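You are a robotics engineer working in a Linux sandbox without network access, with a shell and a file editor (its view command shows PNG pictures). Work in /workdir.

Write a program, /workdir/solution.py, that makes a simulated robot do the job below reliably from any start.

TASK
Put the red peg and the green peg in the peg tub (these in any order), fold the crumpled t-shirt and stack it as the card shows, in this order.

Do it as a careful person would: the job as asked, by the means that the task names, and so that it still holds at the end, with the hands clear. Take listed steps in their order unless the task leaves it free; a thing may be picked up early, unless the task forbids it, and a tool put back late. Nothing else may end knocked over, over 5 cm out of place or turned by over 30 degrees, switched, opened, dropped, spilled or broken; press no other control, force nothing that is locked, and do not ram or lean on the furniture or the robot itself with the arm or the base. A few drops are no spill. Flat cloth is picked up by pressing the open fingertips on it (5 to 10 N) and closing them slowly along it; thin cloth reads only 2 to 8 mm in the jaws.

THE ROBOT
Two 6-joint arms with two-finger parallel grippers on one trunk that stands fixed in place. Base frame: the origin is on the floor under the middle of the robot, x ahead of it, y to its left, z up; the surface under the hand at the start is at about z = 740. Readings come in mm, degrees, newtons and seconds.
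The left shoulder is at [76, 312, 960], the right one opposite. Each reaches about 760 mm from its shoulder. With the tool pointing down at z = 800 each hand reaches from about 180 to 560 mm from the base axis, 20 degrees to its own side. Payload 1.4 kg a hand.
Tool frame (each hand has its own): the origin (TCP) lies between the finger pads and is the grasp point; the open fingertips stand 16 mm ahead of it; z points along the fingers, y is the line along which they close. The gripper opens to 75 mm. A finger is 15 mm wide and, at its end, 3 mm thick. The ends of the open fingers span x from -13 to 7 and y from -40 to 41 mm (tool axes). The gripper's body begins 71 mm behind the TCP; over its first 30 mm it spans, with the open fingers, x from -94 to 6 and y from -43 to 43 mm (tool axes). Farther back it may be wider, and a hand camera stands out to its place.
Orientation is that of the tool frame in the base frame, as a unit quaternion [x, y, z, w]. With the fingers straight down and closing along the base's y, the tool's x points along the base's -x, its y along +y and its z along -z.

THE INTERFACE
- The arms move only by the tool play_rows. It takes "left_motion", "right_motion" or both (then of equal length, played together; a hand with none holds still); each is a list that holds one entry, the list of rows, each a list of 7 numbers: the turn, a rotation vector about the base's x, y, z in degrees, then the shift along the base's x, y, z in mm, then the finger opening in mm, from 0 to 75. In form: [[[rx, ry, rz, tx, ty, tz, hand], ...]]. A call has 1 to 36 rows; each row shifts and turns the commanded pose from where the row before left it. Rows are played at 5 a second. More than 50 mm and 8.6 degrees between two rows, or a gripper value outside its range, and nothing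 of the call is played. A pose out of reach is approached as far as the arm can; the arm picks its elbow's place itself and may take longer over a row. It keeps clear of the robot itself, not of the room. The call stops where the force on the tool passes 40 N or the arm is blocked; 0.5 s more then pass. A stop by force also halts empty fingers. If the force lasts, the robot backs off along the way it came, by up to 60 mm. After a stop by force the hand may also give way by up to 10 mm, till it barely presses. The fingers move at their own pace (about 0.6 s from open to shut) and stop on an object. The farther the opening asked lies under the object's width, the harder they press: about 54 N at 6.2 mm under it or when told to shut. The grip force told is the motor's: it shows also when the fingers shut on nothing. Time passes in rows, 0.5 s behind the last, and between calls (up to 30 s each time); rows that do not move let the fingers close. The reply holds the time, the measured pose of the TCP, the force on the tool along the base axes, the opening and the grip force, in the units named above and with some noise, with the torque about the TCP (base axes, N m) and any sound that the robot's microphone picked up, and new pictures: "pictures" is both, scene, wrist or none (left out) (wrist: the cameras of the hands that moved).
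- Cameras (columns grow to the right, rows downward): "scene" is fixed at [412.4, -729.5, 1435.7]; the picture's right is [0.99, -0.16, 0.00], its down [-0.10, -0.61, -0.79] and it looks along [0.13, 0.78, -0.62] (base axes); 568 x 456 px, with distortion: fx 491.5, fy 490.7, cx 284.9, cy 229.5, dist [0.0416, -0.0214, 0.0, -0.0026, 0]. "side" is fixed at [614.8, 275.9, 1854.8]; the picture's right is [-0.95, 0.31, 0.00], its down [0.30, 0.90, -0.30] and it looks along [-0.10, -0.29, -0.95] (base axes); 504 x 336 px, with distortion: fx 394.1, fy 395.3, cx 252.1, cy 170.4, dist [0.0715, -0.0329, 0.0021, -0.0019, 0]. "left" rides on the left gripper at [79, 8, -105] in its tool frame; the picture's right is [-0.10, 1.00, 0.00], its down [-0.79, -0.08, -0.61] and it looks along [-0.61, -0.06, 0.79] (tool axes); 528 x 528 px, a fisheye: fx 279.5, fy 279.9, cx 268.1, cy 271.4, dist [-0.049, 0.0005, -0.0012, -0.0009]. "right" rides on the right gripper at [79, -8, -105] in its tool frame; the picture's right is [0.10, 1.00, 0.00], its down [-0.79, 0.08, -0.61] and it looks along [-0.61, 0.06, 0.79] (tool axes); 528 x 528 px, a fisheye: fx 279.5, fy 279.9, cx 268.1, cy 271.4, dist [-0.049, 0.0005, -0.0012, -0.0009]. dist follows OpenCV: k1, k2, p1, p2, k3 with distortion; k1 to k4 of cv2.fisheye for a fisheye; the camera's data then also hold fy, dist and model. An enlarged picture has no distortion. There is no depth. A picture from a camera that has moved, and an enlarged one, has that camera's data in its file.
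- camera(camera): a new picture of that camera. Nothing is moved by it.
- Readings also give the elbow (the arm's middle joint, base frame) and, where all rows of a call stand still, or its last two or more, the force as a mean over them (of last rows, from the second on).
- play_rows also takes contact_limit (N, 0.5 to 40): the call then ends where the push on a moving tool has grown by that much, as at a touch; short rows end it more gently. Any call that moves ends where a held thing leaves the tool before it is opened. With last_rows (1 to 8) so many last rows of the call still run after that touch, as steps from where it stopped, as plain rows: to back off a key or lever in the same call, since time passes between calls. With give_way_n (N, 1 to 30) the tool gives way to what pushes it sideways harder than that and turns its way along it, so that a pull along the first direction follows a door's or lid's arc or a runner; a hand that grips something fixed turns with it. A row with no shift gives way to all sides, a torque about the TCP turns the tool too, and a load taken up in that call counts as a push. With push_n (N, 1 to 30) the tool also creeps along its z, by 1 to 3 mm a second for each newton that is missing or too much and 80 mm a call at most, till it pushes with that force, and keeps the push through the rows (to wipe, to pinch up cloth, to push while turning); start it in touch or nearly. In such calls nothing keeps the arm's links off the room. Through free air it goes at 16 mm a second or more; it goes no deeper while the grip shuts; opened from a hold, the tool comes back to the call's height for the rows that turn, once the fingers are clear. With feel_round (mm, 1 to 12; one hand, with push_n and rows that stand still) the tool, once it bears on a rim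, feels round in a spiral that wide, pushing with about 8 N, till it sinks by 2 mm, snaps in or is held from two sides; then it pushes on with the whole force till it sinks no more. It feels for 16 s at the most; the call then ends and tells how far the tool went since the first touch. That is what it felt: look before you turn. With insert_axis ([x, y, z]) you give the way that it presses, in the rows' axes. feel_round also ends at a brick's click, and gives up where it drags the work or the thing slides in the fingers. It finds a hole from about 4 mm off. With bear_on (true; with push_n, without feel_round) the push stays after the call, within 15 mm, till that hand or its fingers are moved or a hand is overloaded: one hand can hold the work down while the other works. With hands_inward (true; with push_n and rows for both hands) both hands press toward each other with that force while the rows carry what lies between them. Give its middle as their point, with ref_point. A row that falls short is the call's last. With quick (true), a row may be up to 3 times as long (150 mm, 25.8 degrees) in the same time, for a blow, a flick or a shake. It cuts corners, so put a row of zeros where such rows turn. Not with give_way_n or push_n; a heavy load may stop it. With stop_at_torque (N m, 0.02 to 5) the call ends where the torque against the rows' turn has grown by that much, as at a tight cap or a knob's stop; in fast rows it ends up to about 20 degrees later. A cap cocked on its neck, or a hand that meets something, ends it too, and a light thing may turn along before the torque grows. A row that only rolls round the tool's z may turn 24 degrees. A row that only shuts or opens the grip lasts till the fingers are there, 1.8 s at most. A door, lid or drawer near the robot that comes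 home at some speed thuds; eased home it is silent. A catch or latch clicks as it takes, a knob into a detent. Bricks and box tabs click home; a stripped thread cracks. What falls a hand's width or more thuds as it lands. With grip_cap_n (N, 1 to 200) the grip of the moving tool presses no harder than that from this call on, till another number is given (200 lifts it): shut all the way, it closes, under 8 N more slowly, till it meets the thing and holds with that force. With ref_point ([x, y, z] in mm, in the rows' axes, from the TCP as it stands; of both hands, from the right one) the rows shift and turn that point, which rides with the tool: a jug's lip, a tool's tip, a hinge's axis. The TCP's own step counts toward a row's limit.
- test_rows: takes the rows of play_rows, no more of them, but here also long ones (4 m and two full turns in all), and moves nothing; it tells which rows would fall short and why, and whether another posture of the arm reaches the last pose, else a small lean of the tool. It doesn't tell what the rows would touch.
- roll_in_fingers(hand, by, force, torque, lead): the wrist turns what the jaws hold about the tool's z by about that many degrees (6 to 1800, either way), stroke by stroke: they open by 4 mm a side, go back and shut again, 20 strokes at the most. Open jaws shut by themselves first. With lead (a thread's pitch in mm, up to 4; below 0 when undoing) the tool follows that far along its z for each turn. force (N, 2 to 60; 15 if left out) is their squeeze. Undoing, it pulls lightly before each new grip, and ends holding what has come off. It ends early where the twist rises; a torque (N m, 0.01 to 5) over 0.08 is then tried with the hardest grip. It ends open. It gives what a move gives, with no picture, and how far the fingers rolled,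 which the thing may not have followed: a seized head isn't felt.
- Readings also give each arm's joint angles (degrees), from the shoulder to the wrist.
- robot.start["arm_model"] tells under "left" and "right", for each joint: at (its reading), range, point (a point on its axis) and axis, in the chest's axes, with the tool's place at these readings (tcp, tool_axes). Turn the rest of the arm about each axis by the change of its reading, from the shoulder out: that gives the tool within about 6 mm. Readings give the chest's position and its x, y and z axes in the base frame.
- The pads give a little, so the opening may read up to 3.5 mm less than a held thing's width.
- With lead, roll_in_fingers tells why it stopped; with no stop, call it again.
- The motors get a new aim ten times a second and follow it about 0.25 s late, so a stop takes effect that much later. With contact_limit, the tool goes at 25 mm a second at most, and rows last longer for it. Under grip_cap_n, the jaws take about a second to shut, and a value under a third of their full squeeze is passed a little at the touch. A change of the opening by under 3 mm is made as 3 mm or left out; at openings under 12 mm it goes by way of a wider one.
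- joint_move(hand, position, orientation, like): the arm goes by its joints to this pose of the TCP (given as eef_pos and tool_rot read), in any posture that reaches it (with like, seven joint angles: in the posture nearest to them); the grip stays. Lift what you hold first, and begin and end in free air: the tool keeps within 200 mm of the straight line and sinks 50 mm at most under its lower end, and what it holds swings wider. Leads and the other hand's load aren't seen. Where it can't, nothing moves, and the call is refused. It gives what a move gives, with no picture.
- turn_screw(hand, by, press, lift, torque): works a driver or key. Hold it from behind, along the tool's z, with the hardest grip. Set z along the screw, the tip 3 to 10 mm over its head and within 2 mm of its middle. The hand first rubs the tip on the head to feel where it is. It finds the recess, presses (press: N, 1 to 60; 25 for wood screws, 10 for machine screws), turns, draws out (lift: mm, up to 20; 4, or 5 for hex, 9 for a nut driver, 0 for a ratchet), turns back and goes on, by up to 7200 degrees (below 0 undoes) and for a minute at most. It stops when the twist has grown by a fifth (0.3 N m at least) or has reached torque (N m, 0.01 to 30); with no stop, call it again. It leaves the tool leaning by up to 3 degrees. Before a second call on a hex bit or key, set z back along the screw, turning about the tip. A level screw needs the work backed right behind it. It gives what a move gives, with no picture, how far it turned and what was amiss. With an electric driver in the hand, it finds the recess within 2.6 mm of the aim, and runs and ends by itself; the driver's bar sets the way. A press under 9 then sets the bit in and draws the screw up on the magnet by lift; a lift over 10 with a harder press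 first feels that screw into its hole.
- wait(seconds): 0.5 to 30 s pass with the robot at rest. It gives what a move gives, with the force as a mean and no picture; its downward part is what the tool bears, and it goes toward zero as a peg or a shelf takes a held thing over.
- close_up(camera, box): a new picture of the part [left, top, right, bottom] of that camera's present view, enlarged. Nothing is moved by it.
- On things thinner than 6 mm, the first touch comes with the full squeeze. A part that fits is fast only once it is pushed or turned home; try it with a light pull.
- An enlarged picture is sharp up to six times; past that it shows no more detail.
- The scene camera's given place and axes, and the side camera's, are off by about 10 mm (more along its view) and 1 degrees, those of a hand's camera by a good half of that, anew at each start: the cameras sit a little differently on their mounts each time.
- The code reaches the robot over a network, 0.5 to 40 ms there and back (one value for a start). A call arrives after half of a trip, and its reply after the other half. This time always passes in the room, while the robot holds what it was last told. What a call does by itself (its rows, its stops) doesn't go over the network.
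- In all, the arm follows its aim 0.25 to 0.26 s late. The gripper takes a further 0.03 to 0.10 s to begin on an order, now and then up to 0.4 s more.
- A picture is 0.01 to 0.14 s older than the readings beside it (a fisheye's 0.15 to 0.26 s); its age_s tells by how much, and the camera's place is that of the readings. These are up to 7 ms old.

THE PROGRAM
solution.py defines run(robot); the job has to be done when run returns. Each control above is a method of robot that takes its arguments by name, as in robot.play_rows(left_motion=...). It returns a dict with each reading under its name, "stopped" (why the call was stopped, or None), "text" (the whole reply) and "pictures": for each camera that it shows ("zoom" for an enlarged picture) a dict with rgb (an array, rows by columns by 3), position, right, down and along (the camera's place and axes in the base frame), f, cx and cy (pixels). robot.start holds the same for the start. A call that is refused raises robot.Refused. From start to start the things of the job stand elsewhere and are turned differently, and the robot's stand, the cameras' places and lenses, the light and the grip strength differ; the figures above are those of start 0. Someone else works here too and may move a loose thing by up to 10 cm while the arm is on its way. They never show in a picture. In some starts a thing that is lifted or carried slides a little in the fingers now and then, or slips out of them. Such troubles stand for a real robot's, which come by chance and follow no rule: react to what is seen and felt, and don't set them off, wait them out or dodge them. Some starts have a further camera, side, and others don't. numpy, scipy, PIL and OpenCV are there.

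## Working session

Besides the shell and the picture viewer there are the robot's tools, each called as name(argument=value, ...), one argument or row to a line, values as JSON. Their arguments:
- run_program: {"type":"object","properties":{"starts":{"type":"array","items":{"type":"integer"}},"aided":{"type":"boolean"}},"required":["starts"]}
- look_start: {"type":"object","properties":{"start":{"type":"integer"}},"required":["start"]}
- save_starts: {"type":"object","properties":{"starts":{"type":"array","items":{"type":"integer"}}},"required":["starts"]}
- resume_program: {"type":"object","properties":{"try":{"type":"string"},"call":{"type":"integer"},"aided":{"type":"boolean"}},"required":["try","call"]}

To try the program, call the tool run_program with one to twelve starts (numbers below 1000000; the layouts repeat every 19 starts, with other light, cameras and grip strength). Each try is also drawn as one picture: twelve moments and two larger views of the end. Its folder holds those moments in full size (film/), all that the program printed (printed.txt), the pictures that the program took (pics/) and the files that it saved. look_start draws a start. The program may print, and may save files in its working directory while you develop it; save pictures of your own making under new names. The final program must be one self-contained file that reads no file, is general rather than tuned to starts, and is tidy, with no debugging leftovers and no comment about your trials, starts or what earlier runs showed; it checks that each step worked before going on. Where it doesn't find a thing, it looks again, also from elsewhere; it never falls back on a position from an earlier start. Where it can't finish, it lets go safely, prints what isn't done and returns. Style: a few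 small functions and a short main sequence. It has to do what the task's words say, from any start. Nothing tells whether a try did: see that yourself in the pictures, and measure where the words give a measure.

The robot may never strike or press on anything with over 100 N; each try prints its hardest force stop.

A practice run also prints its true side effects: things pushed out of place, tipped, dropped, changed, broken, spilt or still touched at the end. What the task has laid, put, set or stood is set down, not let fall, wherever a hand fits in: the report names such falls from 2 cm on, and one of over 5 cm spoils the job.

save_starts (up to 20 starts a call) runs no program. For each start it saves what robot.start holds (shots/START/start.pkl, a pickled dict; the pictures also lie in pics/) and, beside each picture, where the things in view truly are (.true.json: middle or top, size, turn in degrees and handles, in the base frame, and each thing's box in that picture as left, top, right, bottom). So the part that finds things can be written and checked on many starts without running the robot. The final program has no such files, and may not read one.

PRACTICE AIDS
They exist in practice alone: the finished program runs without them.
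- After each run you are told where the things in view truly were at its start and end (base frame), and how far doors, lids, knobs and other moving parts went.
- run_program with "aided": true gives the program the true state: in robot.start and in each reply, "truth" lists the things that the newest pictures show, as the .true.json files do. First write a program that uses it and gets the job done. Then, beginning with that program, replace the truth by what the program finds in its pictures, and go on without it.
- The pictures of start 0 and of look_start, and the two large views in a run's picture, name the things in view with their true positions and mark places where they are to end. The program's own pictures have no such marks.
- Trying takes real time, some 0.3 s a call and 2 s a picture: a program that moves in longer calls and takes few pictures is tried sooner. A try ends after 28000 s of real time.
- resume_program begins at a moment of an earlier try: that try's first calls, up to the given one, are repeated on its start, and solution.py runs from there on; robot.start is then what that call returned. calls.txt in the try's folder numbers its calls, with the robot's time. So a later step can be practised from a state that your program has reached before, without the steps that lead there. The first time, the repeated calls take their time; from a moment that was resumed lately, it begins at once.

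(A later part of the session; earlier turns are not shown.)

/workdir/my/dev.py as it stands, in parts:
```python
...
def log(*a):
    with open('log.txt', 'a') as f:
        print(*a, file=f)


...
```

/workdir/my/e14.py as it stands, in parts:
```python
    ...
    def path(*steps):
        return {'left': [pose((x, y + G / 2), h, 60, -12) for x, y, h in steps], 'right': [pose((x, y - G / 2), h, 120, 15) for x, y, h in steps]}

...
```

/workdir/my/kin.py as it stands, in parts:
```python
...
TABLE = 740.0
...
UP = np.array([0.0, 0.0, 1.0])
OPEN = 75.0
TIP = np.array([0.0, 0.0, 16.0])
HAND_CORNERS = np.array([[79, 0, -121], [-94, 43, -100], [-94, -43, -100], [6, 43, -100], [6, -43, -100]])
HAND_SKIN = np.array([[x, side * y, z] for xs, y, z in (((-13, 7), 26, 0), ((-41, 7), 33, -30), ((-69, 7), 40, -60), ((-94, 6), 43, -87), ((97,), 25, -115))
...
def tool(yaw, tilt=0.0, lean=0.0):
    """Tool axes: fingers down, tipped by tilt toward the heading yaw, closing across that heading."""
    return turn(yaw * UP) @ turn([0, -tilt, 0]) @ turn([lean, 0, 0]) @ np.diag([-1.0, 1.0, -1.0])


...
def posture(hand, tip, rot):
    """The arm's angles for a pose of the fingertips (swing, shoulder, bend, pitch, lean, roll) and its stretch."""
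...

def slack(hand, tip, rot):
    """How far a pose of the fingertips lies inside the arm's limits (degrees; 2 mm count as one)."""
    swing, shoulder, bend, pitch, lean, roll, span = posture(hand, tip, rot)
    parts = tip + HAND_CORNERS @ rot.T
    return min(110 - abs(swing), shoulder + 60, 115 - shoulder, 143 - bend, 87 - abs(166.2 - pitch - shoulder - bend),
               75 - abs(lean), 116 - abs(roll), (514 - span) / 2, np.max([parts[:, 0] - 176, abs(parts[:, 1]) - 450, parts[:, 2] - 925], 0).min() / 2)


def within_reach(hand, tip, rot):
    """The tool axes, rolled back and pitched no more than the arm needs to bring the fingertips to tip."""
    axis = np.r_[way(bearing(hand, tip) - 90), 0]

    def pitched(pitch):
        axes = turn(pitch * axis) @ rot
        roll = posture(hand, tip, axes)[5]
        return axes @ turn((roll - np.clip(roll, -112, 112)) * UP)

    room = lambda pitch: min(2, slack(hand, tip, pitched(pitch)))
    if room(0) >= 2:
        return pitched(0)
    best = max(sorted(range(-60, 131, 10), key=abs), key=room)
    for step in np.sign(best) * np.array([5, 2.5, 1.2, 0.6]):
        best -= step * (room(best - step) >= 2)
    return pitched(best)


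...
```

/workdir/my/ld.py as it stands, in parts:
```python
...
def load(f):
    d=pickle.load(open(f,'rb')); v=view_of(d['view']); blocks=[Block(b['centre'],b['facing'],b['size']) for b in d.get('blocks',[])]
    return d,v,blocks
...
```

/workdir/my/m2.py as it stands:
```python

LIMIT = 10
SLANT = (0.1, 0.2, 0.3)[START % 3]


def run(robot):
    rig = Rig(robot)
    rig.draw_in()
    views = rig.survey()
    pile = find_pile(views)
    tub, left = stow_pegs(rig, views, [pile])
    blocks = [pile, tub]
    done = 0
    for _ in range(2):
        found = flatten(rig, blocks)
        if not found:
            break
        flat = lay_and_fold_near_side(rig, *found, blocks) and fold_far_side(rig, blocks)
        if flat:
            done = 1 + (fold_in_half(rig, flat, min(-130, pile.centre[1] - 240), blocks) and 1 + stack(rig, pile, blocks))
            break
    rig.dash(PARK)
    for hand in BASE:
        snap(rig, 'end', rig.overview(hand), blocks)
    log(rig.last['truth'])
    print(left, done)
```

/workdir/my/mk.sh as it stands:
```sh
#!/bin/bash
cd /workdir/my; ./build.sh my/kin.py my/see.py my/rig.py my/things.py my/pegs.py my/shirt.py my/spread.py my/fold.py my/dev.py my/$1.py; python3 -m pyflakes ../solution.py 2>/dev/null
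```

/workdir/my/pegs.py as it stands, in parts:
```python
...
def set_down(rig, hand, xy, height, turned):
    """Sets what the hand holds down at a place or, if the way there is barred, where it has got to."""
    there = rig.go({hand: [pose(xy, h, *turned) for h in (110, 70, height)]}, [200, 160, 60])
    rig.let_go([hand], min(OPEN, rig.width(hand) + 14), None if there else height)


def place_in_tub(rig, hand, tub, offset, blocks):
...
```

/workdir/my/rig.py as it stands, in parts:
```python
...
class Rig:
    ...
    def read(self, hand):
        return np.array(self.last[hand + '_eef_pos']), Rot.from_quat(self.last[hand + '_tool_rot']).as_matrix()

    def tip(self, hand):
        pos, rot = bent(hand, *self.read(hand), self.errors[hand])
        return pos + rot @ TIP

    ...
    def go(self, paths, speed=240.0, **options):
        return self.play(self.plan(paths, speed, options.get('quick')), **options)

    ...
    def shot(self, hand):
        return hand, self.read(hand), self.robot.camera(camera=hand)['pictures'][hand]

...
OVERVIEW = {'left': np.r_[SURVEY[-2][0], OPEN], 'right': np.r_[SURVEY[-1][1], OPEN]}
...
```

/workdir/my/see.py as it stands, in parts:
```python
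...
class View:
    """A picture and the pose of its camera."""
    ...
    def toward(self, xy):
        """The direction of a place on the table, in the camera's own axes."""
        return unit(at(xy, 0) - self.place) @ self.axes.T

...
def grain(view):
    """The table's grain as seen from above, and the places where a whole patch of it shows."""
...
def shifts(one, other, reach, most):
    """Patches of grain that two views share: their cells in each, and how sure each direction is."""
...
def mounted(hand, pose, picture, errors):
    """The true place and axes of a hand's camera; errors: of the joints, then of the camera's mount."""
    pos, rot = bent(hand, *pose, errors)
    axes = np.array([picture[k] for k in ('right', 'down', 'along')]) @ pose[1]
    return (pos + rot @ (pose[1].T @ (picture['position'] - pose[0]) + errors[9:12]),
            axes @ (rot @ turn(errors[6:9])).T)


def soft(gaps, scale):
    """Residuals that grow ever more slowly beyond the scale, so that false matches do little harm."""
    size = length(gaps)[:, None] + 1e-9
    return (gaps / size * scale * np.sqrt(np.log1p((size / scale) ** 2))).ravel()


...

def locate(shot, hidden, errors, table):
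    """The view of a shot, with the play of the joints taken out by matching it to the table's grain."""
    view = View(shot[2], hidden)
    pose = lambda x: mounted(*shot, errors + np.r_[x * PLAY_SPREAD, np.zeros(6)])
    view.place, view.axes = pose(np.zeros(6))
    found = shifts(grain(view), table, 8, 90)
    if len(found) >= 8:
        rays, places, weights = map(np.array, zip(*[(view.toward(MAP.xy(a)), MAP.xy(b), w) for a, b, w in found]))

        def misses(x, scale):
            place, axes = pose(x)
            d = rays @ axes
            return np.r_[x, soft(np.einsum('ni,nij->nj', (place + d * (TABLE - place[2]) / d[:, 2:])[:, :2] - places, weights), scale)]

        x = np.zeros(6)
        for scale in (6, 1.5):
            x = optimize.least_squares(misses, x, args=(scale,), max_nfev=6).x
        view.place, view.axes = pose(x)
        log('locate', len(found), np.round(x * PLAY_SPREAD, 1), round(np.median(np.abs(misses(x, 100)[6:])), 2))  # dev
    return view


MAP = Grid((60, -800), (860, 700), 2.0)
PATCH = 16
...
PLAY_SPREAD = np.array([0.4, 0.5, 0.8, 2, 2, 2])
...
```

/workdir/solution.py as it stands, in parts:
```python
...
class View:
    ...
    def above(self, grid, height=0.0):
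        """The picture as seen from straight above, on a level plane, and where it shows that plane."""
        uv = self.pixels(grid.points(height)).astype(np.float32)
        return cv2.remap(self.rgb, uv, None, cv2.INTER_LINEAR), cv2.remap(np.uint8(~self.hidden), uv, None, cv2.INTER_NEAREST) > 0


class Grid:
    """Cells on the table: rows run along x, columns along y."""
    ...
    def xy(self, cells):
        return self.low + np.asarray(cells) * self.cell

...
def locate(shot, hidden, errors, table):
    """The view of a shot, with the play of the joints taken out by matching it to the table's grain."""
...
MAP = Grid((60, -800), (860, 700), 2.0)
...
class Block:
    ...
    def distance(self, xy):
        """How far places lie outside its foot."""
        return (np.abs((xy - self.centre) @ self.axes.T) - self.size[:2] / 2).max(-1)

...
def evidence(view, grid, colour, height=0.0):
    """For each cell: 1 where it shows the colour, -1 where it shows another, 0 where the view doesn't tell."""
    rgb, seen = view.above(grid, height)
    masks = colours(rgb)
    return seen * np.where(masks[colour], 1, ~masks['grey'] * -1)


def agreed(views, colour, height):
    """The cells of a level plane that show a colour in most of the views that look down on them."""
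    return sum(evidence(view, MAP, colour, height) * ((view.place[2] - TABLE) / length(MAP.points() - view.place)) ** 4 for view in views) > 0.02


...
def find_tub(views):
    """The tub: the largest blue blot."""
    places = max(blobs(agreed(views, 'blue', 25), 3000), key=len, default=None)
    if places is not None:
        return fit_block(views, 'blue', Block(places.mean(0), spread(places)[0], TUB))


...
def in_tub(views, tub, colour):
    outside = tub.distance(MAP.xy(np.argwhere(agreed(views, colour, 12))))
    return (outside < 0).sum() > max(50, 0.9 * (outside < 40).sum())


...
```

```bash
cd /workdir && grep -h SPAN runs/030_start[16]/log.txt
```

```text
SPAN 480 left [[-4 -3] [-3 0] [-1 2] [-1 1] [-3 -5] [-3 -5] [-3 2] [-3 3] [-2 -4] [-2 -5]]
SPAN 480 right [[-1 4] [-1 4] [1 3] [1 3] [1 -2] [1 -2] [-2 3] [-2 3] [1 -4] [1 -4]]
SPAN 490 left [[-1 2] [-1 3] [0 2] [0 3] [0 -2] [0 -2] [-1 1] [0 2] [-2 -4] [-1 -3]]
SPAN 490 right [[1 3] [0 3] [-1 -1] [-1 -1] [0 -5] [0 -4] [-2 1] [-2 1] [-1 -5] [-1 -6]]
SPAN 496 left [[0 3] [0 4] [-1 2] [-2 2] [-1 -6] [-1 -7] [1 -1] [0 0] [-1 -7] [-1 -5]]
SPAN 496 right [[-1 2] [-1 2] [0 1] [0 1] [0 -5] [0 -5] [-2 2] [-2 2] [0 -5] [0 -5]]
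SPAN 502 left [[0 1] [1 2] [2 2] [2 2] [0 1] [0 0] [-2 1] [-2 1] [0 0] [0 1]]
SPAN 502 right [[1 5] [1 5] [-2 2] [-2 2] [1 -2] [1 -2] [0 4] [0 4] [0 -3] [0 -3]]
SPAN 508 left [[0 3] [0 2] [0 -4] [-2 -5] [0 -3] [0 -3] [3 2] [3 3] [3 3] [3 3]]
SPAN 508 right [[1 7] [1 6] [-1 3] [-1 4] [0 -6] [0 -5] [-2 0] [-1 0] [-2 -6] [-2 -6]]
SPAN 480 left [[7 -4] [5 -5] [2 0] [2 1] [3 -1] [2 -1] [2 1] [2 1] [-1 -3] [-1 -4]]
SPAN 480 right [[-2 0] [-2 0] [-2 2] [-2 3] [-1 -1] [-1 -1] [-2 2] [-2 2] [0 -4] [0 -4]]
SPAN 490 left [[1 2] [1 2] [0 0] [1 1] [-2 -2] [-1 0] [1 3] [1 3] [0 -6] [0 -6]]
SPAN 490 right [[0 5] [0 5] [-3 1] [-3 1] [0 -5] [0 -5] [2 2] [2 1] [-1 -6] [-1 -5]]
SPAN 496 left [[0 3] [0 3] [0 2] [0 3] [-4 1] [-4 1] [1 -1] [3 2] [1 -3] [1 -3]]
SPAN 496 right [[1 5] [1 5] [-1 3] [-2 2] [2 -7] [2 -5] [0 2] [0 3] [-1 -4] [-1 -3]]
SPAN 502 left [[1 2] [1 4] [-3 -3] [-3 -2] [1 -1] [2 -3] [3 -3] [5 2] [2 -2] [1 -3]]
SPAN 502 right [[0 2] [0 2] [-1 2] [0 3] [-1 -3] [-1 -4] [1 3] [1 3] [-3 -5] [-3 -5]]
SPAN 508 left [[2 5] [0 6] [1 1] [1 2] [-1 0] [-1 -5] [-7 -6] [-6 -5] [-2 -2] [-2 -2]]
SPAN 508 right [[-2 2] [-2 3] [0 3] [1 4] [1 -6] [1 -7] [0 0] [0 0] [-1 -5] [-1 -4]]
```

```bash
cd /workdir && python3 -c "
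from PIL import Image
a=[Image.open('runs/028_start1/pics/'+n).crop(b).resize((500,400),Image.LANCZOS) for n,b in (('059_left.png',(155,20,255,100)),('063_right.png',(35,175,135,255)),('052_left.png',(150,150,400,350)),('039_left.png',(155,20,255,100)))]
im=Image.new('RGB',(1000,800))
for i,x in enumerate(a): im.paste(x,(i%2*500,i//2*400))
im.save('my/a.png')"
```

```text
(no output)
```

View /workdir/my/a.png

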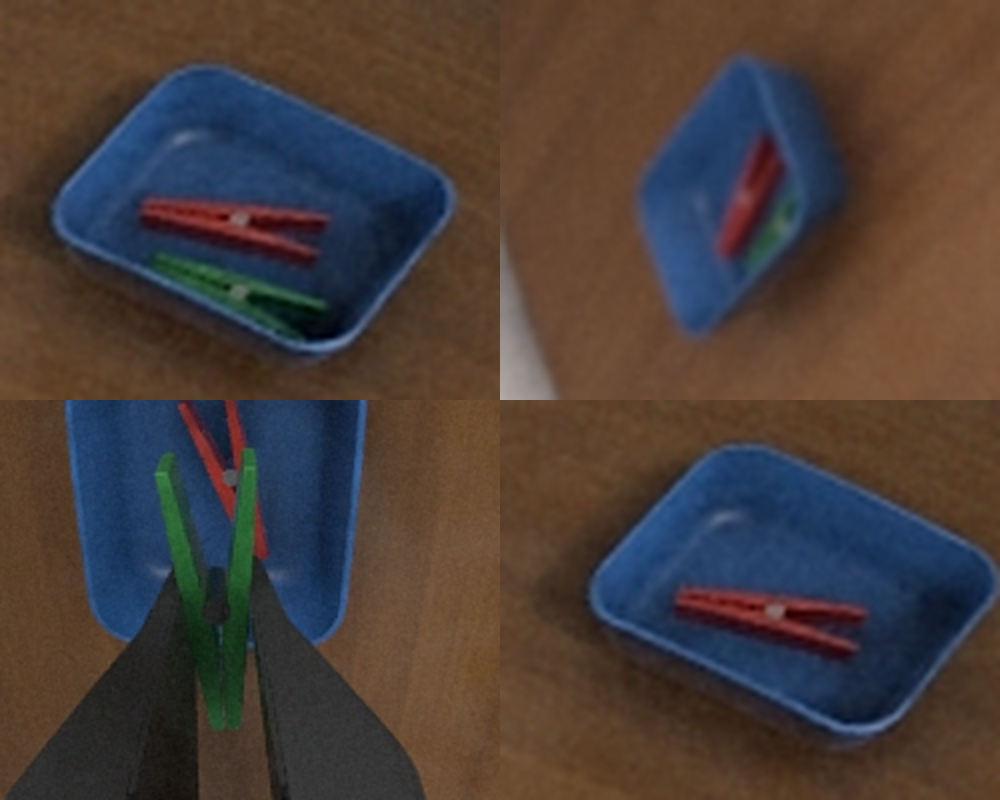

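```bash
cd /workdir && cat > my/rv.py <<'E'
import sys,pickle,json,glob,numpy as np
sys.path.insert(0,'/workdir')
import solution as S
from PIL import Image
from scipy.spatial.transform import Rotation as Rot
S.log=lambda *a: None
def view(path):
    """a located view from a picture of a run"""
    run=path.split('/pics/')[0]; hand=path[:-4].split('_')[-1]
    st=pickle.load(open(sorted(glob.glob(run+'/k*.pkl'))[0],'rb'))['state']
    table,hidden=pickle.load(open(run+'/rig.pkl','rb'))
    p=json.load(open(path[:-4]+'.json')); p['rgb']=np.array(Image.open(path).convert('RGB'))
    for k in ('position','right','down','along'): p[k]=np.array(p[k])
    s=int(run.split('start')[-1].split('_')[0])
    p0=json.load(open(run+f'/pics/000_{hand}.json'))
    d=pickle.load(open(f'/workdir/shots/{s}/start.pkl','rb'))
    R0=Rot.from_quat(d[hand+'_tool_rot']).as_matrix(); A0=np.array([p0[k] for k in ('right','down','along')]); A=np.array([p[k] for k in ('right','down','along')])
    R=A.T@(A0@R0); off=R0.T@(np.array(p0['position'])-d[hand+'_eef_pos'])
    return S.locate((hand,(p['position']-R@off,R),p),hidden[hand],st['errors'][hand],table)
E
cat > /tmp/a.py <<'E'
import sys; sys.path.insert(0,'/workdir/my')
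from rv import *
vs=[view('runs/028_start1/pics/'+n) for n in ('059_left.png','063_right.png')]
tub=S.find_tub(vs); print(vars(tub))
for c in ('red','green'):
    P=S.MAP.xy(np.argwhere(S.agreed(vs,c,12))); o=tub.distance(P); print(c,len(P),(o<0).sum(),(o<40).sum(),P.mean(0))
    for v in vs:
        P=S.MAP.xy(np.argwhere(S.evidence(v,S.MAP,c,45)>0)); o=tub.distance(P); print('  rim',v.place,(o<0).sum(),(o<4).sum(),(o<40).sum())
    print(S.in_tub(vs,tub,c))
G=S.Grid((500,140),(700,340),0.5)
Image.fromarray(np.hstack([v.above(G,h)[0] for v in vs for h in (12,45)])).save('my/a.png')
E
python3 /tmp/a.py
```

```text
{'centre': array([597.8, 245.8]), 'facing': np.float64(80.568323520835), 'size': array([128.,  98.,  45.,  22.]), 'axes': array([[ 0.2,  1. ],
       [-1. ,  0.2]])}
red 768 197 200 [338.5 240.3]
  rim [ 342.7  150.8 1251.5] 99 130 176
  rim [ 305.3 -255.2 1224.2] 213 213 213
True
green 149 27 149 [541.5 244.6]
  rim [ 342.7  150.8 1251.5] 0 0 140
  rim [ 305.3 -255.2 1224.2] 37 37 37
False
```

View /workdir/my/a.png

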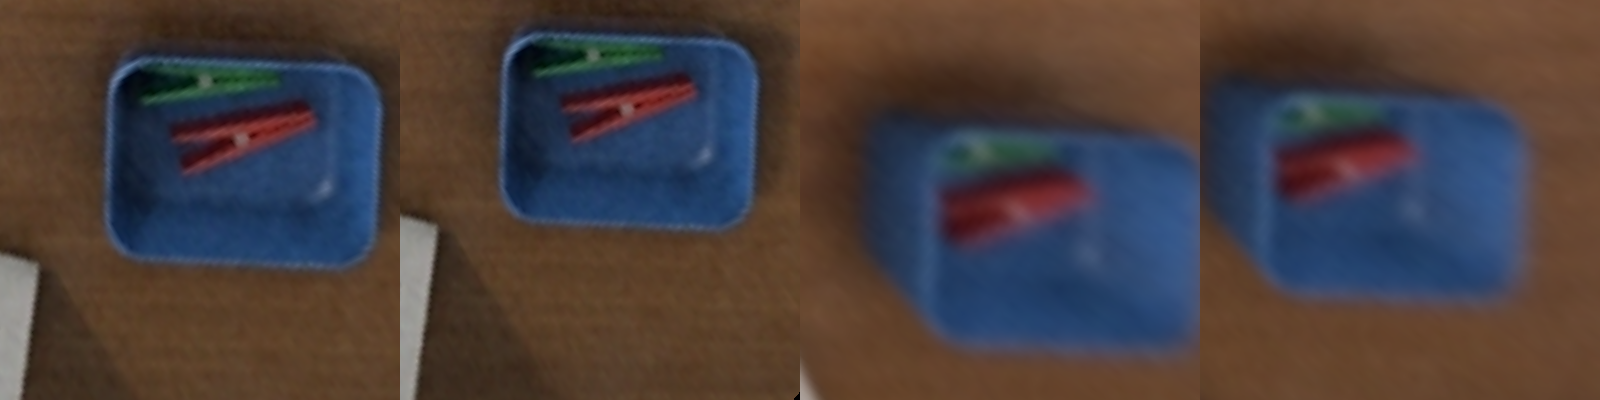

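```bash
cd /workdir && grep -n "^locate\|^calib\|^  \[7[4-7]\.\|^  \[5[0-3]\." runs/028_start1/log.txt | cut -c1-200; cat runs/028_start1/pics/0{32,59,73}_left.json | cut -c1-900
```

```text
8:calib 865 0.27
9:calib 1186 0.22
10:calib 1214 0.2
29:  [50.8|131] r [ 280 -450  960] e[-1  1  0  0  0  0] F[-1  0  0] w75.1 f0 l [ 338  110 1118] e[ 3 -1  8 -1 -1  1] F[ 0 -2  3] w75.1 f0
30:  [53.9|136] l [233 298 961] e[0 2 1 0 0 0] F[ 4 -2  3] w75.1 f0 r [ 302 -215 1091] e[2 0 1 0 0 0] F[0 2 1] w75.1 f0
31:locate 54 [ 0.1 -0.2 -0.2 -4.1  4.8  4.5] 0.28
42:locate 11 [-0.3  0.6 -0.4 -4.9 -3.  -1.1] 1.87
49:  [74.2|173] r [ 281 -449  958] e[ 1  1 -2  0  0  0] F[-1  0 -1] w75.1 f0 l [ 336  112 1117] e[2 0 7 0 0 0] F[-1  0  0] w74.7 f0
50:  [77.3|178] l [235 296 962] e[ 1  0  2  0  0 -1] F[4 0 3] w74.7 f0 r [ 302 -213 1089] e[ 1  2 -1  0  0  0] F[ 0 -3 -4] w75.1 f0
51:locate 55 [ 0.1 -0.3 -0.4 -4.8  3.9  4.4] 0.25
63:locate 22 [ 0.5  0.5 -0.9  2.4  6.3 -7.4] 0.66
65:locate 54 [ 0.  -0.3 -0.4 -4.4  4.2  4.5] 0.29
67:locate 55 [-0.  -0.3 -0.4 -4.7  4.4  4.1] 0.24
82:locate 47 [ 0.1 -0.4 -0.3 -5.4  4.1  3.7] 0.31
{"position": [612.2, 155.6, 980.0], "right": [-0.9718, -0.0904, -0.2179], "down": [-0.201, 0.8009, 0.564], "along": [0.1236, 0.5919, -0.7965], "f": 279.5, "cx": 268.1, "cy": 271.4, "fy": 279.9, "dist": [-0.049, 0.0005, -0.0012, -0.0009], "model": "fisheye", "age_s": 0.218}{"position": [342.9, 160.6, 1252.5], "right": [0.4046, -0.8427, 0.3553], "down": [-0.9094, -0.3299, 0.2532], "along": [-0.0962, -0.4255, -0.8998], "f": 279.5, "cx": 268.1, "cy": 271.4, "fy": 279.9, "dist": [-0.049, 0.0005, -0.0012, -0.0009], "model": "fisheye", "age_s": 0.227}{"position": [341.4, 157.4, 1244.8], "right": [0.4136, -0.8465, 0.3354], "down": [-0.9042, -0.3388, 0.2599], "along": [-0.1064, -0.4107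, -0.9056], "f": 279.5, "cx": 268.1, "cy": 271.4, "fy": 279.9, "dist": [-0.049, 0.0005, -0.0012, -0.0009], "model": "fisheye", "age_s": 0.227}
```

```bash
cd /workdir && python3 - <<'E'
import re
s=open('my/see.py').read()
old=s[s.index("def locate("):s.index("MAP = Grid(")]
new='''def locate(shot, hidden, errors, table):
    """The view of a shot, with the play of the joints taken out by matching it to the table's grain."""
    pose = lambda x: mounted(*shot, errors + np.r_[x * PLAY_SPREAD, np.zeros(6)])

    def misses(x, rays, places, weights, scale):
        place, axes = pose(x)
        d = rays @ axes
        return np.r_[x, soft(np.einsum('ni,nij->nj', (place + d * (TABLE - place[2]) / d[:, 2:])[:, :2] - places, weights), scale)]

    view, x = View(shot[2], hidden), np.zeros(6)
    view.place, view.axes = pose(x)
    for reach, scales in ((24, (15, 5)), (7, (4, 1.5))):
        found = [(view.toward(MAP.xy(a)), MAP.xy(b), weight) for a, b, weight in shifts(grain(view), table, reach, 90)]
        for scale in scales if len(found) >= 8 else ():
            x = optimize.least_squares(misses, x, args=(*map(np.array, zip(*found)), scale), max_nfev=6).x
        view.place, view.axes = pose(x)
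        log('locate', len(found), np.round(x * PLAY_SPREAD, 1), found and round(np.median(np.abs(misses(x, *map(np.array, zip(*found)), 100)[6:])), 2))  # dev
    return view


'''
open('my/see.py','w').write(s.replace(old,new))
s=open('my/kin.py').read()
s=s.replace('def slack(hand, tip, rot):','def slack(hand, tip, rot, stretch=514):').replace('(514 - span) / 2','(stretch - span) / 2')
s=s.replace("room = lambda pitch: min(2, slack(hand, tip, pitched(pitch)))","room = lambda pitch: min(2, slack(hand, tip, pitched(pitch), EASY_STRETCH))")
s=s.replace("OPEN = 75.0\n","OPEN = 75.0\nEASY_STRETCH = 502.0\n")
open('my/kin.py','w').write(s)
E
my/mk.sh m2; cat > /tmp/a.py <<'E'
import sys,time; sys.path.insert(0,'/workdir/my')
from rv import *
S.log=lambda *a: print(*a[1:],end=' | ')
for h,p in list(S.OVERVIEW.items()): print(h,np.array(S.posture(h,p[:3],S.tool(*p[3:6]))))
for ps in S.SURVEY: print([round(S.posture(h,np.array(p[:3],float),S.tool(*p[3:6]))[6]) for h,p in zip(S.BASE,ps)])
for s in (1,6,0,12):
  for f in sorted(glob.glob(f'runs/028_start{s}/pics/*.png')):
    if 22<int(f.split('/')[-1][:3])<82 and ('left' in f or 'right' in f):
        t=time.time(); print(f[9:],end=' '); v=view(f); print('%.1f'%(time.time()-t))
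E
python3 /tmp/a.py
```

```text
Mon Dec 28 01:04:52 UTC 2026
left [-50.9  -1.   65.4  18.5  16.4 -94.5 434.4]
right [ 41.4 -20.   85.4  16.6 -17.2 103.5 379.3]
[384, 432]
[453, 449]
[486, 475]
[414, 477]
[434, 432]
[353, 379]
start1/pics/032_left.png 14 [ -0.5   0.8  -0.6  -9.7  -4.5 -10.4] 1.02 | 18 [ -0.9   1.5  -0.8  -7.3  -4.5 -11.4] 0.83 | 0.2
start1/pics/039_left.png 58 [-0.1 -1.7 -0.8  5.9  7.5 -1.1] 0.44 | 57 [-0.1 -1.9 -0.9  4.8  7.4 -2.3] 0.46 | 0.2
start1/pics/043_right.png 61 [ 0.1 -0.4 -0.2 -5.1  5.6  4.4] 0.34 | 60 [ 0.3 -0.3 -0.2 -4.8  3.5  5.1] 0.26 | 0.2
start1/pics/052_left.png 17 [-1.   0.6 -1.  -7.6 -4.4 -8.7] 1.11 | 20 [-0.8  1.5 -0.4 -5.3 -6.3 -7.4] 0.85 | 0.2
start1/pics/059_left.png 28 [ 0.  -3.5 -1.1  7.5  2.3  5.5] 0.49 | 57 [-0.4 -3.7 -1.1  6.1  5.1  6.2] 0.46 | 0.2
start1/pics/063_right.png 60 [ 0.2 -0.4 -0.3 -4.9  3.7  5.2] 0.33 | 60 [ 0.2 -0.3 -0.3 -4.7  3.3  4.9] 0.29 | 0.2
start1/pics/073_left.png 50 [  0.3   0.2  -0.9   0.7   9.9 -11. ] 0.45 | 52 [ 0.3  0.4 -0.8  2.3  8.5 -9.3] 0.39 | 0.2
start1/pics/076_right.png 60 [-0.1 -0.2 -0.5 -3.1  5.5  3.7] 0.37 | 55 [ 0.1 -0.3 -0.4 -4.5  4.1  4.7] 0.28 | 0.2
start1/pics/080_right.png 56 [ 0.1 -0.2 -0.4 -4.1  3.4  4.5] 0.28 | 57 [ 0.  -0.3 -0.4 -4.3  4.5  4.4] 0.25 | 0.2
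start6/pics/032_left.png 52 [ 0.5  0.8  0.1  4.7  8.5 -8.3] 0.38 | 53 [ 0.5  0.9  0.2  6.2  6.8 -8.1] 0.39 | 0.2
start6/pics/036_right.png 60 [-0.3 -0.1  0.  -1.1 -1.   2.8] 0.35 | 64 [-0.4 -0.2  0.  -1.8 -0.3  2.5] 0.22 | 0.2
start6/pics/045_left.png 5 [0. 0. 0. 0. 0. 0.] 8.02 | 1 [0. 0. 0. 0. 0. 0.] 5.75 | 0.1
start6/pics/052_left.png 50 [ 0.4 -0.4  0.1  8.5  6.5 -3.8] 0.32 | 57 [ 0.3 -0.5  0.1  7.4  7.3 -3.8] 0.31 | 0.2
start6/pics/056_right.png 59 [-0.3 -0.2  0.  -2.1 -1.   2.2] 0.32 | 65 [-0.3 -0.2 -0.  -1.9 -0.7  2.4] 0.29 | 0.2
start6/pics/066_left.png 50 [ 0.4  0.7 -0.   4.7  9.4 -9.2] 0.38 | 47 [ 0.5  0.8  0.1  5.7  7.2 -8.2] 0.38 | 0.2
start6/pics/069_right.png 60 [-0.3 -0.2  0.  -2.  -0.6  2.5] 0.26 | 60 [-0.3 -0.2  0.  -2.7 -0.9  1.8] 0.23 | 0.2
start6/pics/078_right.png 0 [0. 0. 0. 0. 0. 0.] [] | 0 [0. 0. 0. 0. 0. 0.] [] | 0.1
start0/pics/031_left.png 11 [ 0.2 -0.1 -0.2 -1.   0.4 -2. ] 0.33 | 16 [ 0.2  0.  -0.1 -1.1  0.7 -1.2] 0.32 | 0.1
start0/pics/039_left.png 70 [ 0.1 -0.  -0.2  0.6 -4.   0.7] 0.3 | 77 [ 0.1  0.  -0.2 -0.2 -3.1  1.5] 0.29 | 0.2
start0/pics/042_right.png 61 [-0.6  0.7  0.6 -1.   2.  -2.7] 0.27 | 64 [-0.5  0.6  0.6 -1.9  1.5 -2.6] 0.22 | 0.2
start0/pics/052_left.png 13 [-0.1  0.2 -0.5 -1.  -1.2 -0.7] 0.25 | 19 [ 0.2  0.3 -0.3 -1.6 -0.7  0.1] 0.25 | 0.2
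start0/pics/059_left.png 68 [ 0.1 -0.  -0.4  1.  -5.3  1. ] 0.31 | 71 [ 0.   0.  -0.4  0.5 -3.8  1.9] 0.32 | 0.2
start0/pics/063_right.png 62 [-0.6  0.7  0.6 -1.4  1.6 -2.7] 0.28 | 62 [-0.5  0.7  0.6 -1.2  1.2 -2.4] 0.27 | 0.2
start0/pics/066_right.png 62 [-0.5  0.7  0.6 -0.9  1.5 -1.7] 0.24 | 66 [-0.5  0.6  0.6 -1.9  1.  -2.5] 0.22 | 0.2
start12/pics/032_left.png 1 [0. 0. 0. 0. 0. 0.] 3.86 | 1 [0. 0. 0. 0. 0. 0.] 3.69 | 0.1
start12/pics/039_left.png 68 [ 0.1  0.1 -0.3  1.6 -1.9  1. ] 0.22 | 73 [ 0.1  0.  -0.3  0.7 -1.1  1.1] 0.18 | 0.2
start12/pics/043_right.png 62 [-0.1 -0.  -0.   0.3  4.6  1.4] 0.24 | 63 [-0.  -0.   0.   0.2  3.6  1.4] 0.2 | 0.2
start12/pics/052_left.png 1 [0. 0. 0. 0. 0. 0.] 3.98 | 2 [0. 0. 0. 0. 0. 0.] 4.44 | 0.1
start12/pics/059_left.png 69 [ 0.   0.2 -0.3  1.4 -1.   1.7] 0.17 | 72 [ 0.1  0.  -0.3  0.6 -1.5  1. ] 0.21 | 0.2
start12/pics/063_right.png 65 [-0.1 -0.   0.   0.1  4.2  1.6] 0.23 | 64 [-0.1 -0.   0.   0.1  4.1  1.7] 0.21 | 0.2
start12/pics/066_right.png 65 [-0.1 -0.1  0.  -0.3  3.9  1.4] 0.21 | 66 [ 0.  -0.   0.1 -0.1  3.6  1.9] 0.23 | 0.2
```

```bash
cd /workdir && python3 - <<'E'
s=open('my/pegs.py').read()
s=s.replace('''    there = rig.go({hand: [pose(xy, h, *turned) for h in (110, 70, height)]}, [200, 160, 60])
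''','''    there = rig.go({hand: [pose(xy, h, *turned) for h in (110, 70, height)]}, [200, 160, 60])
    if there and rig.tip(hand)[2] - TABLE > height + 4:
        rig.go({hand: pose(xy, 2 * height + TABLE - rig.tip(hand)[2], *turned)}, 60)
''')
open('my/pegs.py','w').write(s)
s=open('my/m2.py').read()
s=s.replace("def run(robot):","def main(robot):")+'''

def run(robot):
    try:
        main(robot)
    except Exception:
        import traceback
        log(traceback.format_exc())
        print('CRASH')
'''
open('my/m2.py','w').write(s)
E
my/mk.sh m2
```

```text
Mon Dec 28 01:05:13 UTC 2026
```

run_program(
  starts=[0,1,2,3,4,5,6,7,8,10,12,16],
  aided=true,
)

```text
start 0: the program ran to its end; ended at 305 s after 178 calls; force stops 0; side effects: none; picture: runs/031_start0/film.png
truly, at the start (base frame, mm): red peg middle [528.0, 279.0, 747.0], turned -81.0 degrees; peg tub top [612.0, 145.0, 744.0], turned -69.0 degrees; green peg middle [588.0, 2.0, 747.0], turned -97.0 degrees; yellow t-shirt middle [423.0, -103.0, 768.0], its own corners (two of the hem, then the upper outer ends) [[411.0, -158.0, 741.0], [335.0, -71.0, 742.0], [332.0, -78.0, 742.0], [473.0, -118.0, 741.0]], the middle of its top edge [469.0, -44.0, 745.0], 19% lying open; folded yellow t-shirt middle [338.0, 155.0, 771.0], turned -91.0 degrees; folded yellow t-shirt middle [348.0, 145.0, 750.0], turned -93.0 degrees; peg tub middle [612.0, 145.0, 762.0], turned -69.0 degrees
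truly, at the end (base frame, mm): red peg middle [625.0, 157.0, 751.0], turned -43.0 degrees; peg tub top [613.0, 144.0, 744.0], turned -69.0 degrees; green peg middle [626.0, 128.0, 751.0], turned 145.0 degrees; yellow t-shirt middle [343.0, -354.0, 753.0], its own corners (two of the hem, then the upper outer ends) [[374.0, -525.0, 741.0], [321.0, -392.0, 742.0], [311.0, -124.0, 761.0], [264.0, -512.0, 749.0]], the middle of its top edge [394.0, -310.0, 754.0], 38% lying open; folded yellow t-shirt middle [338.0, 155.0, 771.0], turned -91.0 degrees; folded yellow t-shirt middle [348.0, 145.0, 750.0], turned -93.0 degrees
[] 0

start 1: the program ran to its end; ended at 318 s after 179 calls; force stops 0; side effects: none; picture: runs/031_start1/film.png
truly, at the start (base frame, mm): red peg middle [544.0, 384.0, 747.0], turned 161.0 degrees; peg tub top [602.0, 241.0, 744.0], turned -93.0 degrees; green peg middle [524.0, 64.0, 747.0], turned -139.0 degrees; yellow t-shirt middle [431.0, -85.0, 768.0], its own corners (two of the hem, then the upper outer ends) [[399.0, -131.0, 741.0], [363.0, -20.0, 742.0], [358.0, -26.0, 742.0], [472.0, -118.0, 741.0]], the middle of its top edge [497.0, -49.0, 745.0], 19% lying open; folded yellow t-shirt middle [289.0, 263.0, 771.0], turned -81.0 degrees; folded yellow t-shirt middle [303.0, 264.0, 750.0], turned -83.0 degrees
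truly, at the end (base frame, mm): red peg middle [603.0, 257.0, 751.0], turned -71.0 degrees; peg tub top [602.0, 241.0, 744.0], turned -93.0 degrees; green peg middle [594.0, 228.0, 751.0], turned 109.0 degrees; yellow t-shirt middle [330.0, -355.0, 756.0], its own corners (two of the hem, then the upper outer ends) [[421.0, -519.0, 742.0], [353.0, -438.0, 784.0], [348.0, -97.0, 750.0], [333.0, -483.0, 742.0]], the middle of its top edge [236.0, -318.0, 742.0], 38% lying open; folded yellow t-shirt middle [289.0, 263.0, 771.0], turned -81.0 degrees; folded yellow t-shirt middle [303.0, 264.0, 750.0], turned -83.0 degrees; peg tub middle [602.0, 241.0, 762.0], turned -93.0 degrees
[] 0

start 2: the program ran to its end; ended at 483 s after 276 calls; force stops 0; side effects: none; picture: runs/031_start2/film.png
truly, at the start (base frame, mm): red peg middle [480.0, 167.0, 747.0], turned -90.0 degrees; peg tub top [523.0, 34.0, 744.0], turned -121.0 degrees; green peg middle [539.0, 221.0, 747.0], turned -96.0 degrees; yellow t-shirt middle [417.0, -168.0, 768.0], its own corners (two of the hem, then the upper outer ends) [[378.0, -209.0, 741.0], [358.0, -96.0, 742.0], [352.0, -100.0, 742.0], [452.0, -206.0, 741.0]], the middle of its top edge [487.0, -141.0, 745.0], 19% lying open; folded yellow t-shirt middle [280.0, 123.0, 771.0], turned -87.0 degrees; folded yellow t-shirt middle [293.0, 118.0, 750.0], turned -90.0 degrees; peg tub middle [523.0, 34.0, 762.0], turned -121.0 degrees
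truly, at the end (base frame, mm): red peg middle [532.0, 45.0, 751.0], turned 76.0 degrees; peg tub top [523.0, 34.0, 744.0], turned -121.0 degrees; green peg middle [526.0, 30.0, 766.0], turned 52.0 degrees; yellow t-shirt middle [323.0, -353.0, 757.0], its own corners (two of the hem, then the upper outer ends) [[345.0, -456.0, 753.0], [347.0, -438.0, 780.0], [352.0, -100.0, 752.0], [258.0, -524.0, 757.0]], the middle of its top edge [369.0, -308.0, 767.0], 34% lying open; folded yellow t-shirt middle [280.0, 123.0, 771.0], turned -87.0 degrees; folded yellow t-shirt middle [293.0, 118.0, 750.0], turned -90.0 degrees; peg tub middle [523.0, 34.0, 762.0], turned -121.0 degrees
[] 0

start 3: the program ran to its end; ended at 310 s after 189 calls; force stops 0; side effects: none; picture: runs/031_start3/film.png
truly, at the start (base frame, mm): red peg middle [661.0, 269.0, 747.0], turned 1.0 degrees; peg tub top [607.0, 151.0, 744.0], turned -76.0 degrees; green peg middle [460.0, -35.0, 747.0], turned -133.0 degrees; yellow t-shirt middle [430.0, -224.0, 768.0], its own corners (two of the hem, then the upper outer ends) [[395.0, -268.0, 741.0], [365.0, -157.0, 742.0], [359.0, -162.0, 742.0], [469.0, -259.0, 741.0]], the middle of its top edge [497.0, -191.0, 745.0], 19% lying open; folded yellow t-shirt middle [336.0, 130.0, 771.0], turned -87.0 degrees; folded yellow t-shirt middle [349.0, 125.0, 750.0], turned -89.0 degrees
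truly, at the end (base frame, mm): red peg middle [610.0, 159.0, 751.0], turned -52.0 degrees; peg tub top [607.0, 151.0, 744.0], turned -76.0 degrees; green peg middle [607.0, 130.0, 751.0], turned -52.0 degrees; yellow t-shirt middle [326.0, -362.0, 747.0], its own corners (two of the hem, then the upper outer ends) [[281.0, -616.0, 746.0], [441.0, -471.0, 747.0], [348.0, -188.0, 760.0], [498.0, -402.0, 747.0]], the middle of its top edge [347.0, -185.0, 745.0], 55% lying open; folded yellow t-shirt middle [336.0, 130.0, 771.0], turned -87.0 degrees; folded yellow t-shirt middle [349.0, 125.0, 750.0], turned -89.0 degrees
[] 0

start 4: the program ran to its end; ended at 294 s after 179 calls; force stops 0; side effects: none; picture: runs/031_start4/film.png
truly, at the start (base frame, mm): red peg middle [512.0, 42.0, 747.0], turned -105.0 degrees; peg tub top [638.0, 106.0, 744.0], turned -98.0 degrees; green peg middle [422.0, 256.0, 747.0], turned -151.0 degrees; yellow t-shirt middle [508.0, -284.0, 768.0], its own corners (two of the hem, then the upper outer ends) [[485.0, -335.0, 741.0], [429.0, -234.0, 742.0], [425.0, -240.0, 742.0], [555.0, -308.0, 741.0]], the middle of its top edge [566.0, -236.0, 745.0], 19% lying open; folded yellow t-shirt middle [330.0, 106.0, 771.0], turned -91.0 degrees; folded yellow t-shirt middle [340.0, 96.0, 750.0], turned -94.0 degrees
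truly, at the end (base frame, mm): red peg middle [646.0, 111.0, 751.0], turned 130.0 degrees; peg tub top [640.0, 105.0, 744.0], turned -98.0 degrees; green peg middle [636.0, 84.0, 761.0], turned -92.0 degrees; yellow t-shirt middle [346.0, -375.0, 756.0], its own corners (two of the hem, then the upper outer ends) [[268.0, -450.0, 752.0], [312.0, -561.0, 744.0], [380.0, -566.0, 754.0], [324.0, -115.0, 757.0]], the middle of its top edge [405.0, -331.0, 741.0], 43% lying open; folded yellow t-shirt middle [330.0, 106.0, 771.0], turned -91.0 degrees; folded yellow t-shirt middle [340.0, 96.0, 750.0], turned -94.0 degrees
[] 0

start 5: the program ran to its end; ended at 302 s after 185 calls; force stops 0; side effects: none; picture: runs/031_start5/film.png
truly, at the start (base frame, mm): red peg middle [478.0, 160.0, 747.0], turned -53.0 degrees; peg tub top [659.0, 115.0, 744.0], turned -81.0 degrees; green peg middle [555.0, -94.0, 747.0], turned 26.0 degrees; yellow t-shirt middle [395.0, -221.0, 768.0], its own corners (two of the hem, then the upper outer ends) [[379.0, -275.0, 741.0], [310.0, -182.0, 742.0], [306.0, -189.0, 742.0], [444.0, -239.0, 741.0]], the middle of its top edge [445.0, -165.0, 745.0], 19% lying open; folded yellow t-shirt middle [283.0, 70.0, 771.0], turned -85.0 degrees; folded yellow t-shirt middle [296.0, 66.0, 750.0], turned -88.0 degrees
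truly, at the end (base frame, mm): red peg middle [672.0, 127.0, 751.0], turned -40.0 degrees; peg tub top [669.0, 114.0, 744.0], turned -83.0 degrees; green peg middle [677.0, 101.0, 751.0], turned -45.0 degrees; yellow t-shirt middle [349.0, -363.0, 753.0], its own corners (two of the hem, then the upper outer ends) [[309.0, -537.0, 742.0], [360.0, -431.0, 756.0], [345.0, -102.0, 751.0], [344.0, -545.0, 753.0]], the middle of its top edge [232.0, -319.0, 742.0], 47% lying open; folded yellow t-shirt middle [283.0, 70.0, 771.0], turned -85.0 degrees; folded yellow t-shirt middle [296.0, 66.0, 750.0], turned -88.0 degrees
[] 0

start 6: the program ran to its end; ended at 329 s after 209 calls; force stops 0; side effects: none; picture: runs/031_start6/film.png
truly, at the start (base frame, mm): red peg middle [491.0, 198.0, 747.0], turned -164.0 degrees; peg tub top [558.0, 88.0, 744.0], turned -90.0 degrees; green peg middle [468.0, -95.0, 747.0], turned -135.0 degrees; yellow t-shirt middle [350.0, -276.0, 768.0], its own corners (two of the hem, then the upper outer ends) [[327.0, -327.0, 741.0], [270.0, -227.0, 742.0], [266.0, -233.0, 742.0], [396.0, -300.0, 741.0]], the middle of its top edge [406.0, -227.0, 745.0], 19% lying open; folded yellow t-shirt middle [287.0, 130.0, 771.0], turned -89.0 degrees; folded yellow t-shirt middle [298.0, 123.0, 750.0], turned -91.0 degrees; peg tub middle [558.0, 88.0, 762.0], turned -90.0 degrees
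truly, at the end (base frame, mm): red peg middle [558.0, 105.0, 751.0], turned -88.0 degrees; peg tub top [562.0, 91.0, 744.0], turned -90.0 degrees; green peg middle [559.0, 70.0, 762.0], turned -89.0 degrees; yellow t-shirt middle [376.0, -302.0, 750.0], its own corners (two of the hem, then the upper outer ends) [[308.0, -131.0, 750.0], [324.0, -191.0, 770.0], [468.0, -327.0, 747.0], [317.0, -459.0, 754.0]], the middle of its top edge [424.0, -472.0, 748.0], 49% lying open; folded yellow t-shirt middle [287.0, 130.0, 771.0], turned -89.0 degrees; folded yellow t-shirt middle [298.0, 123.0, 750.0], turned -91.0 degrees; peg tub middle [562.0, 91.0, 762.0], turned -90.0 degrees
[] 1

start 7: the program ran to its end; ended at 296 s after 180 calls; force stops 0; side effects: none; picture: runs/031_start7/film.png
truly, at the start (base frame, mm): red peg middle [656.0, 147.0, 747.0], turned -7.0 degrees; peg tub top [588.0, -114.0, 744.0], turned -103.0 degrees; green peg middle [392.0, -62.0, 747.0], turned -124.0 degrees; yellow t-shirt middle [483.0, -253.0, 768.0], its own corners (two of the hem, then the upper outer ends) [[471.0, -308.0, 741.0], [395.0, -222.0, 742.0], [392.0, -229.0, 742.0], [533.0, -267.0, 741.0]], the middle of its top edge [528.0, -193.0, 745.0], 19% lying open; peg tub middle [588.0, -114.0, 762.0], turned -103.0 degrees; folded yellow t-shirt middle [339.0, 109.0, 771.0], turned -86.0 degrees; folded yellow t-shirt middle [352.0, 104.0, 750.0], turned -89.0 degrees
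truly, at the end (base frame, mm): red peg middle [583.0, -106.0, 751.0], turned -49.0 degrees; peg tub top [583.0, -125.0, 744.0], turned -100.0 degrees; green peg middle [580.0, -146.0, 761.0], turned -126.0 degrees; yellow t-shirt middle [352.0, -380.0, 749.0], its own corners (two of the hem, then the upper outer ends) [[321.0, -307.0, 746.0], [225.0, -184.0, 747.0], [535.0, -260.0, 749.0], [249.0, -620.0, 752.0]], the middle of its top edge [471.0, -497.0, 743.0], 69% lying open; folded yellow t-shirt middle [339.0, 109.0, 771.0], turned -86.0 degrees; folded yellow t-shirt middle [352.0, 104.0, 750.0], turned -89.0 degrees
[] 0

start 8: the program ran to its end; ended at 324 s after 193 calls; force stops 0; side effects: none; picture: runs/031_start8/film.png
truly, at the start (base frame, mm): red peg middle [514.0, 354.0, 747.0], turned -82.0 degrees; peg tub top [655.0, 145.0, 744.0], turned -97.0 degrees; green peg middle [534.0, 137.0, 747.0], turned -96.0 degrees; yellow t-shirt middle [383.0, -155.0, 768.0], its own corners (two of the hem, then the upper outer ends) [[352.0, -201.0, 741.0], [315.0, -92.0, 742.0], [309.0, -97.0, 742.0], [424.0, -187.0, 741.0]], the middle of its top edge [449.0, -118.0, 745.0], 19% lying open; folded yellow t-shirt middle [285.0, 207.0, 771.0], turned -95.0 degrees; folded yellow t-shirt middle [295.0, 194.0, 750.0], turned -97.0 degrees
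truly, at the end (base frame, mm): red peg middle [684.0, 146.0, 751.0], turned -51.0 degrees; peg tub top [681.0, 137.0, 744.0], turned -99.0 degrees; green peg middle [680.0, 114.0, 751.0], turned -46.0 degrees; yellow t-shirt middle [377.0, -374.0, 747.0], its own corners (two of the hem, then the upper outer ends) [[549.0, -529.0, 742.0], [556.0, -242.0, 743.0], [246.0, -152.0, 745.0], [266.0, -588.0, 747.0]], the middle of its top edge [352.0, -364.0, 752.0], 70% lying open; folded yellow t-shirt middle [285.0, 207.0, 771.0], turned -95.0 degrees; folded yellow t-shirt middle [295.0, 194.0, 750.0], turned -97.0 degrees
[] 0

start 10: the program ran to its end; ended at 302 s after 173 calls; force stops 0; side effects: none; picture: runs/031_start10/film.png
truly, at the start (base frame, mm): red peg middle [519.0, 255.0, 747.0], turned 139.0 degrees; peg tub top [606.0, -23.0, 744.0], turned -90.0 degrees; green peg middle [508.0, 20.0, 747.0], turned -102.0 degrees; yellow t-shirt middle [498.0, -250.0, 768.0], its own corners (two of the hem, then the upper outer ends) [[475.0, -301.0, 741.0], [420.0, -199.0, 742.0], [415.0, -206.0, 742.0], [544.0, -275.0, 741.0]], the middle of its top edge [556.0, -202.0, 745.0], 19% lying open; folded yellow t-shirt middle [336.0, 64.0, 771.0], turned -90.0 degrees; folded yellow t-shirt middle [347.0, 55.0, 750.0], turned -92.0 degrees; peg tub middle [606.0, -23.0, 762.0], turned -90.0 degrees
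truly, at the end (base frame, mm): red peg middle [636.0, -34.0, 751.0], turned 123.0 degrees; peg tub top [619.0, -31.0, 744.0], turned -92.0 degrees; green peg middle [628.0, -56.0, 751.0], turned 131.0 degrees; yellow t-shirt middle [337.0, -405.0, 747.0], its own corners (two of the hem, then the upper outer ends) [[270.0, -626.0, 742.0], [429.0, -408.0, 742.0], [250.0, -144.0, 756.0], [496.0, -543.0, 742.0]], the middle of its top edge [446.0, -303.0, 742.0], 61% lying open; folded yellow t-shirt middle [336.0, 64.0, 771.0], turned -90.0 degrees; folded yellow t-shirt middle [347.0, 55.0, 750.0], turned -92.0 degrees
[] 0

start 12: the program ran to its end; ended at 305 s after 179 calls; force stops 0; side effects: none; picture: runs/031_start12/film.png
truly, at the start (base frame, mm): red peg middle [578.0, 63.0, 747.0], turned 88.0 degrees; peg tub top [690.0, 37.0, 744.0], turned -78.0 degrees; green peg middle [407.0, -87.0, 747.0], turned -104.0 degrees; yellow t-shirt middle [485.0, -233.0, 768.0], its own corners (two of the hem, then the upper outer ends) [[442.0, -269.0, 741.0], [435.0, -154.0, 742.0], [428.0, -157.0, 742.0], [516.0, -274.0, 741.0]], the middle of its top edge [558.0, -213.0, 745.0], 19% lying open; folded yellow t-shirt middle [330.0, 93.0, 771.0], turned -86.0 degrees; folded yellow t-shirt middle [344.0, 88.0, 750.0], turned -88.0 degrees
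truly, at the end (base frame, mm): red peg middle [716.0, 38.0, 751.0], turned -35.0 degrees; peg tub top [709.0, 28.0, 744.0], turned -80.0 degrees; green peg middle [714.0, 16.0, 751.0], turned -41.0 degrees; yellow t-shirt middle [349.0, -400.0, 745.0], its own corners (two of the hem, then the upper outer ends) [[244.0, -653.0, 764.0], [441.0, -436.0, 748.0], [249.0, -146.0, 765.0], [547.0, -512.0, 742.0]], the middle of its top edge [458.0, -269.0, 742.0], 67% lying open; folded yellow t-shirt middle [330.0, 93.0, 771.0], turned -86.0 degrees; folded yellow t-shirt middle [344.0, 88.0, 750.0], turned -88.0 degrees
[] 0

start 16: the program ran to its end; ended at 311 s after 189 calls; force stops 0; side effects: none; picture: runs/031_start16/film.png
truly, at the start (base frame, mm): red peg middle [516.0, 502.0, 747.0], turned -102.0 degrees; peg tub top [601.0, 369.0, 744.0], turned -85.0 degrees; green peg middle [550.0, 220.0, 747.0], turned -38.0 degrees; yellow t-shirt middle [496.0, 47.0, 768.0], its own corners (two of the hem, then the upper outer ends) [[495.0, -10.0, 741.0], [404.0, 62.0, 742.0], [402.0, 55.0, 742.0], [548.0, 42.0, 741.0]], the middle of its top edge [531.0, 113.0, 745.0], 19% lying open; folded yellow t-shirt middle [335.0, 381.0, 771.0], turned -87.0 degrees; folded yellow t-shirt middle [348.0, 375.0, 750.0], turned -89.0 degrees
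truly, at the end (base frame, mm): red peg middle [607.0, 379.0, 751.0], turned -57.0 degrees; peg tub top [601.0, 369.0, 744.0], turned -85.0 degrees; green peg middle [591.0, 351.0, 751.0], turned -75.0 degrees; yellow t-shirt middle [335.0, -394.0, 750.0], its own corners (two of the hem, then the upper outer ends) [[362.0, -209.0, 742.0], [358.0, -216.0, 748.0], [345.0, -468.0, 741.0], [501.0, -438.0, 747.0]], the middle of its top edge [285.0, -552.0, 752.0], 53% lying open; folded yellow t-shirt middle [335.0, 381.0, 771.0], turned -87.0 degrees; folded yellow t-shirt middle [348.0, 375.0, 750.0], turned -89.0 degrees; peg tub middle [601.0, 369.0, 762.0], turned -85.0 degrees
[] 0
```

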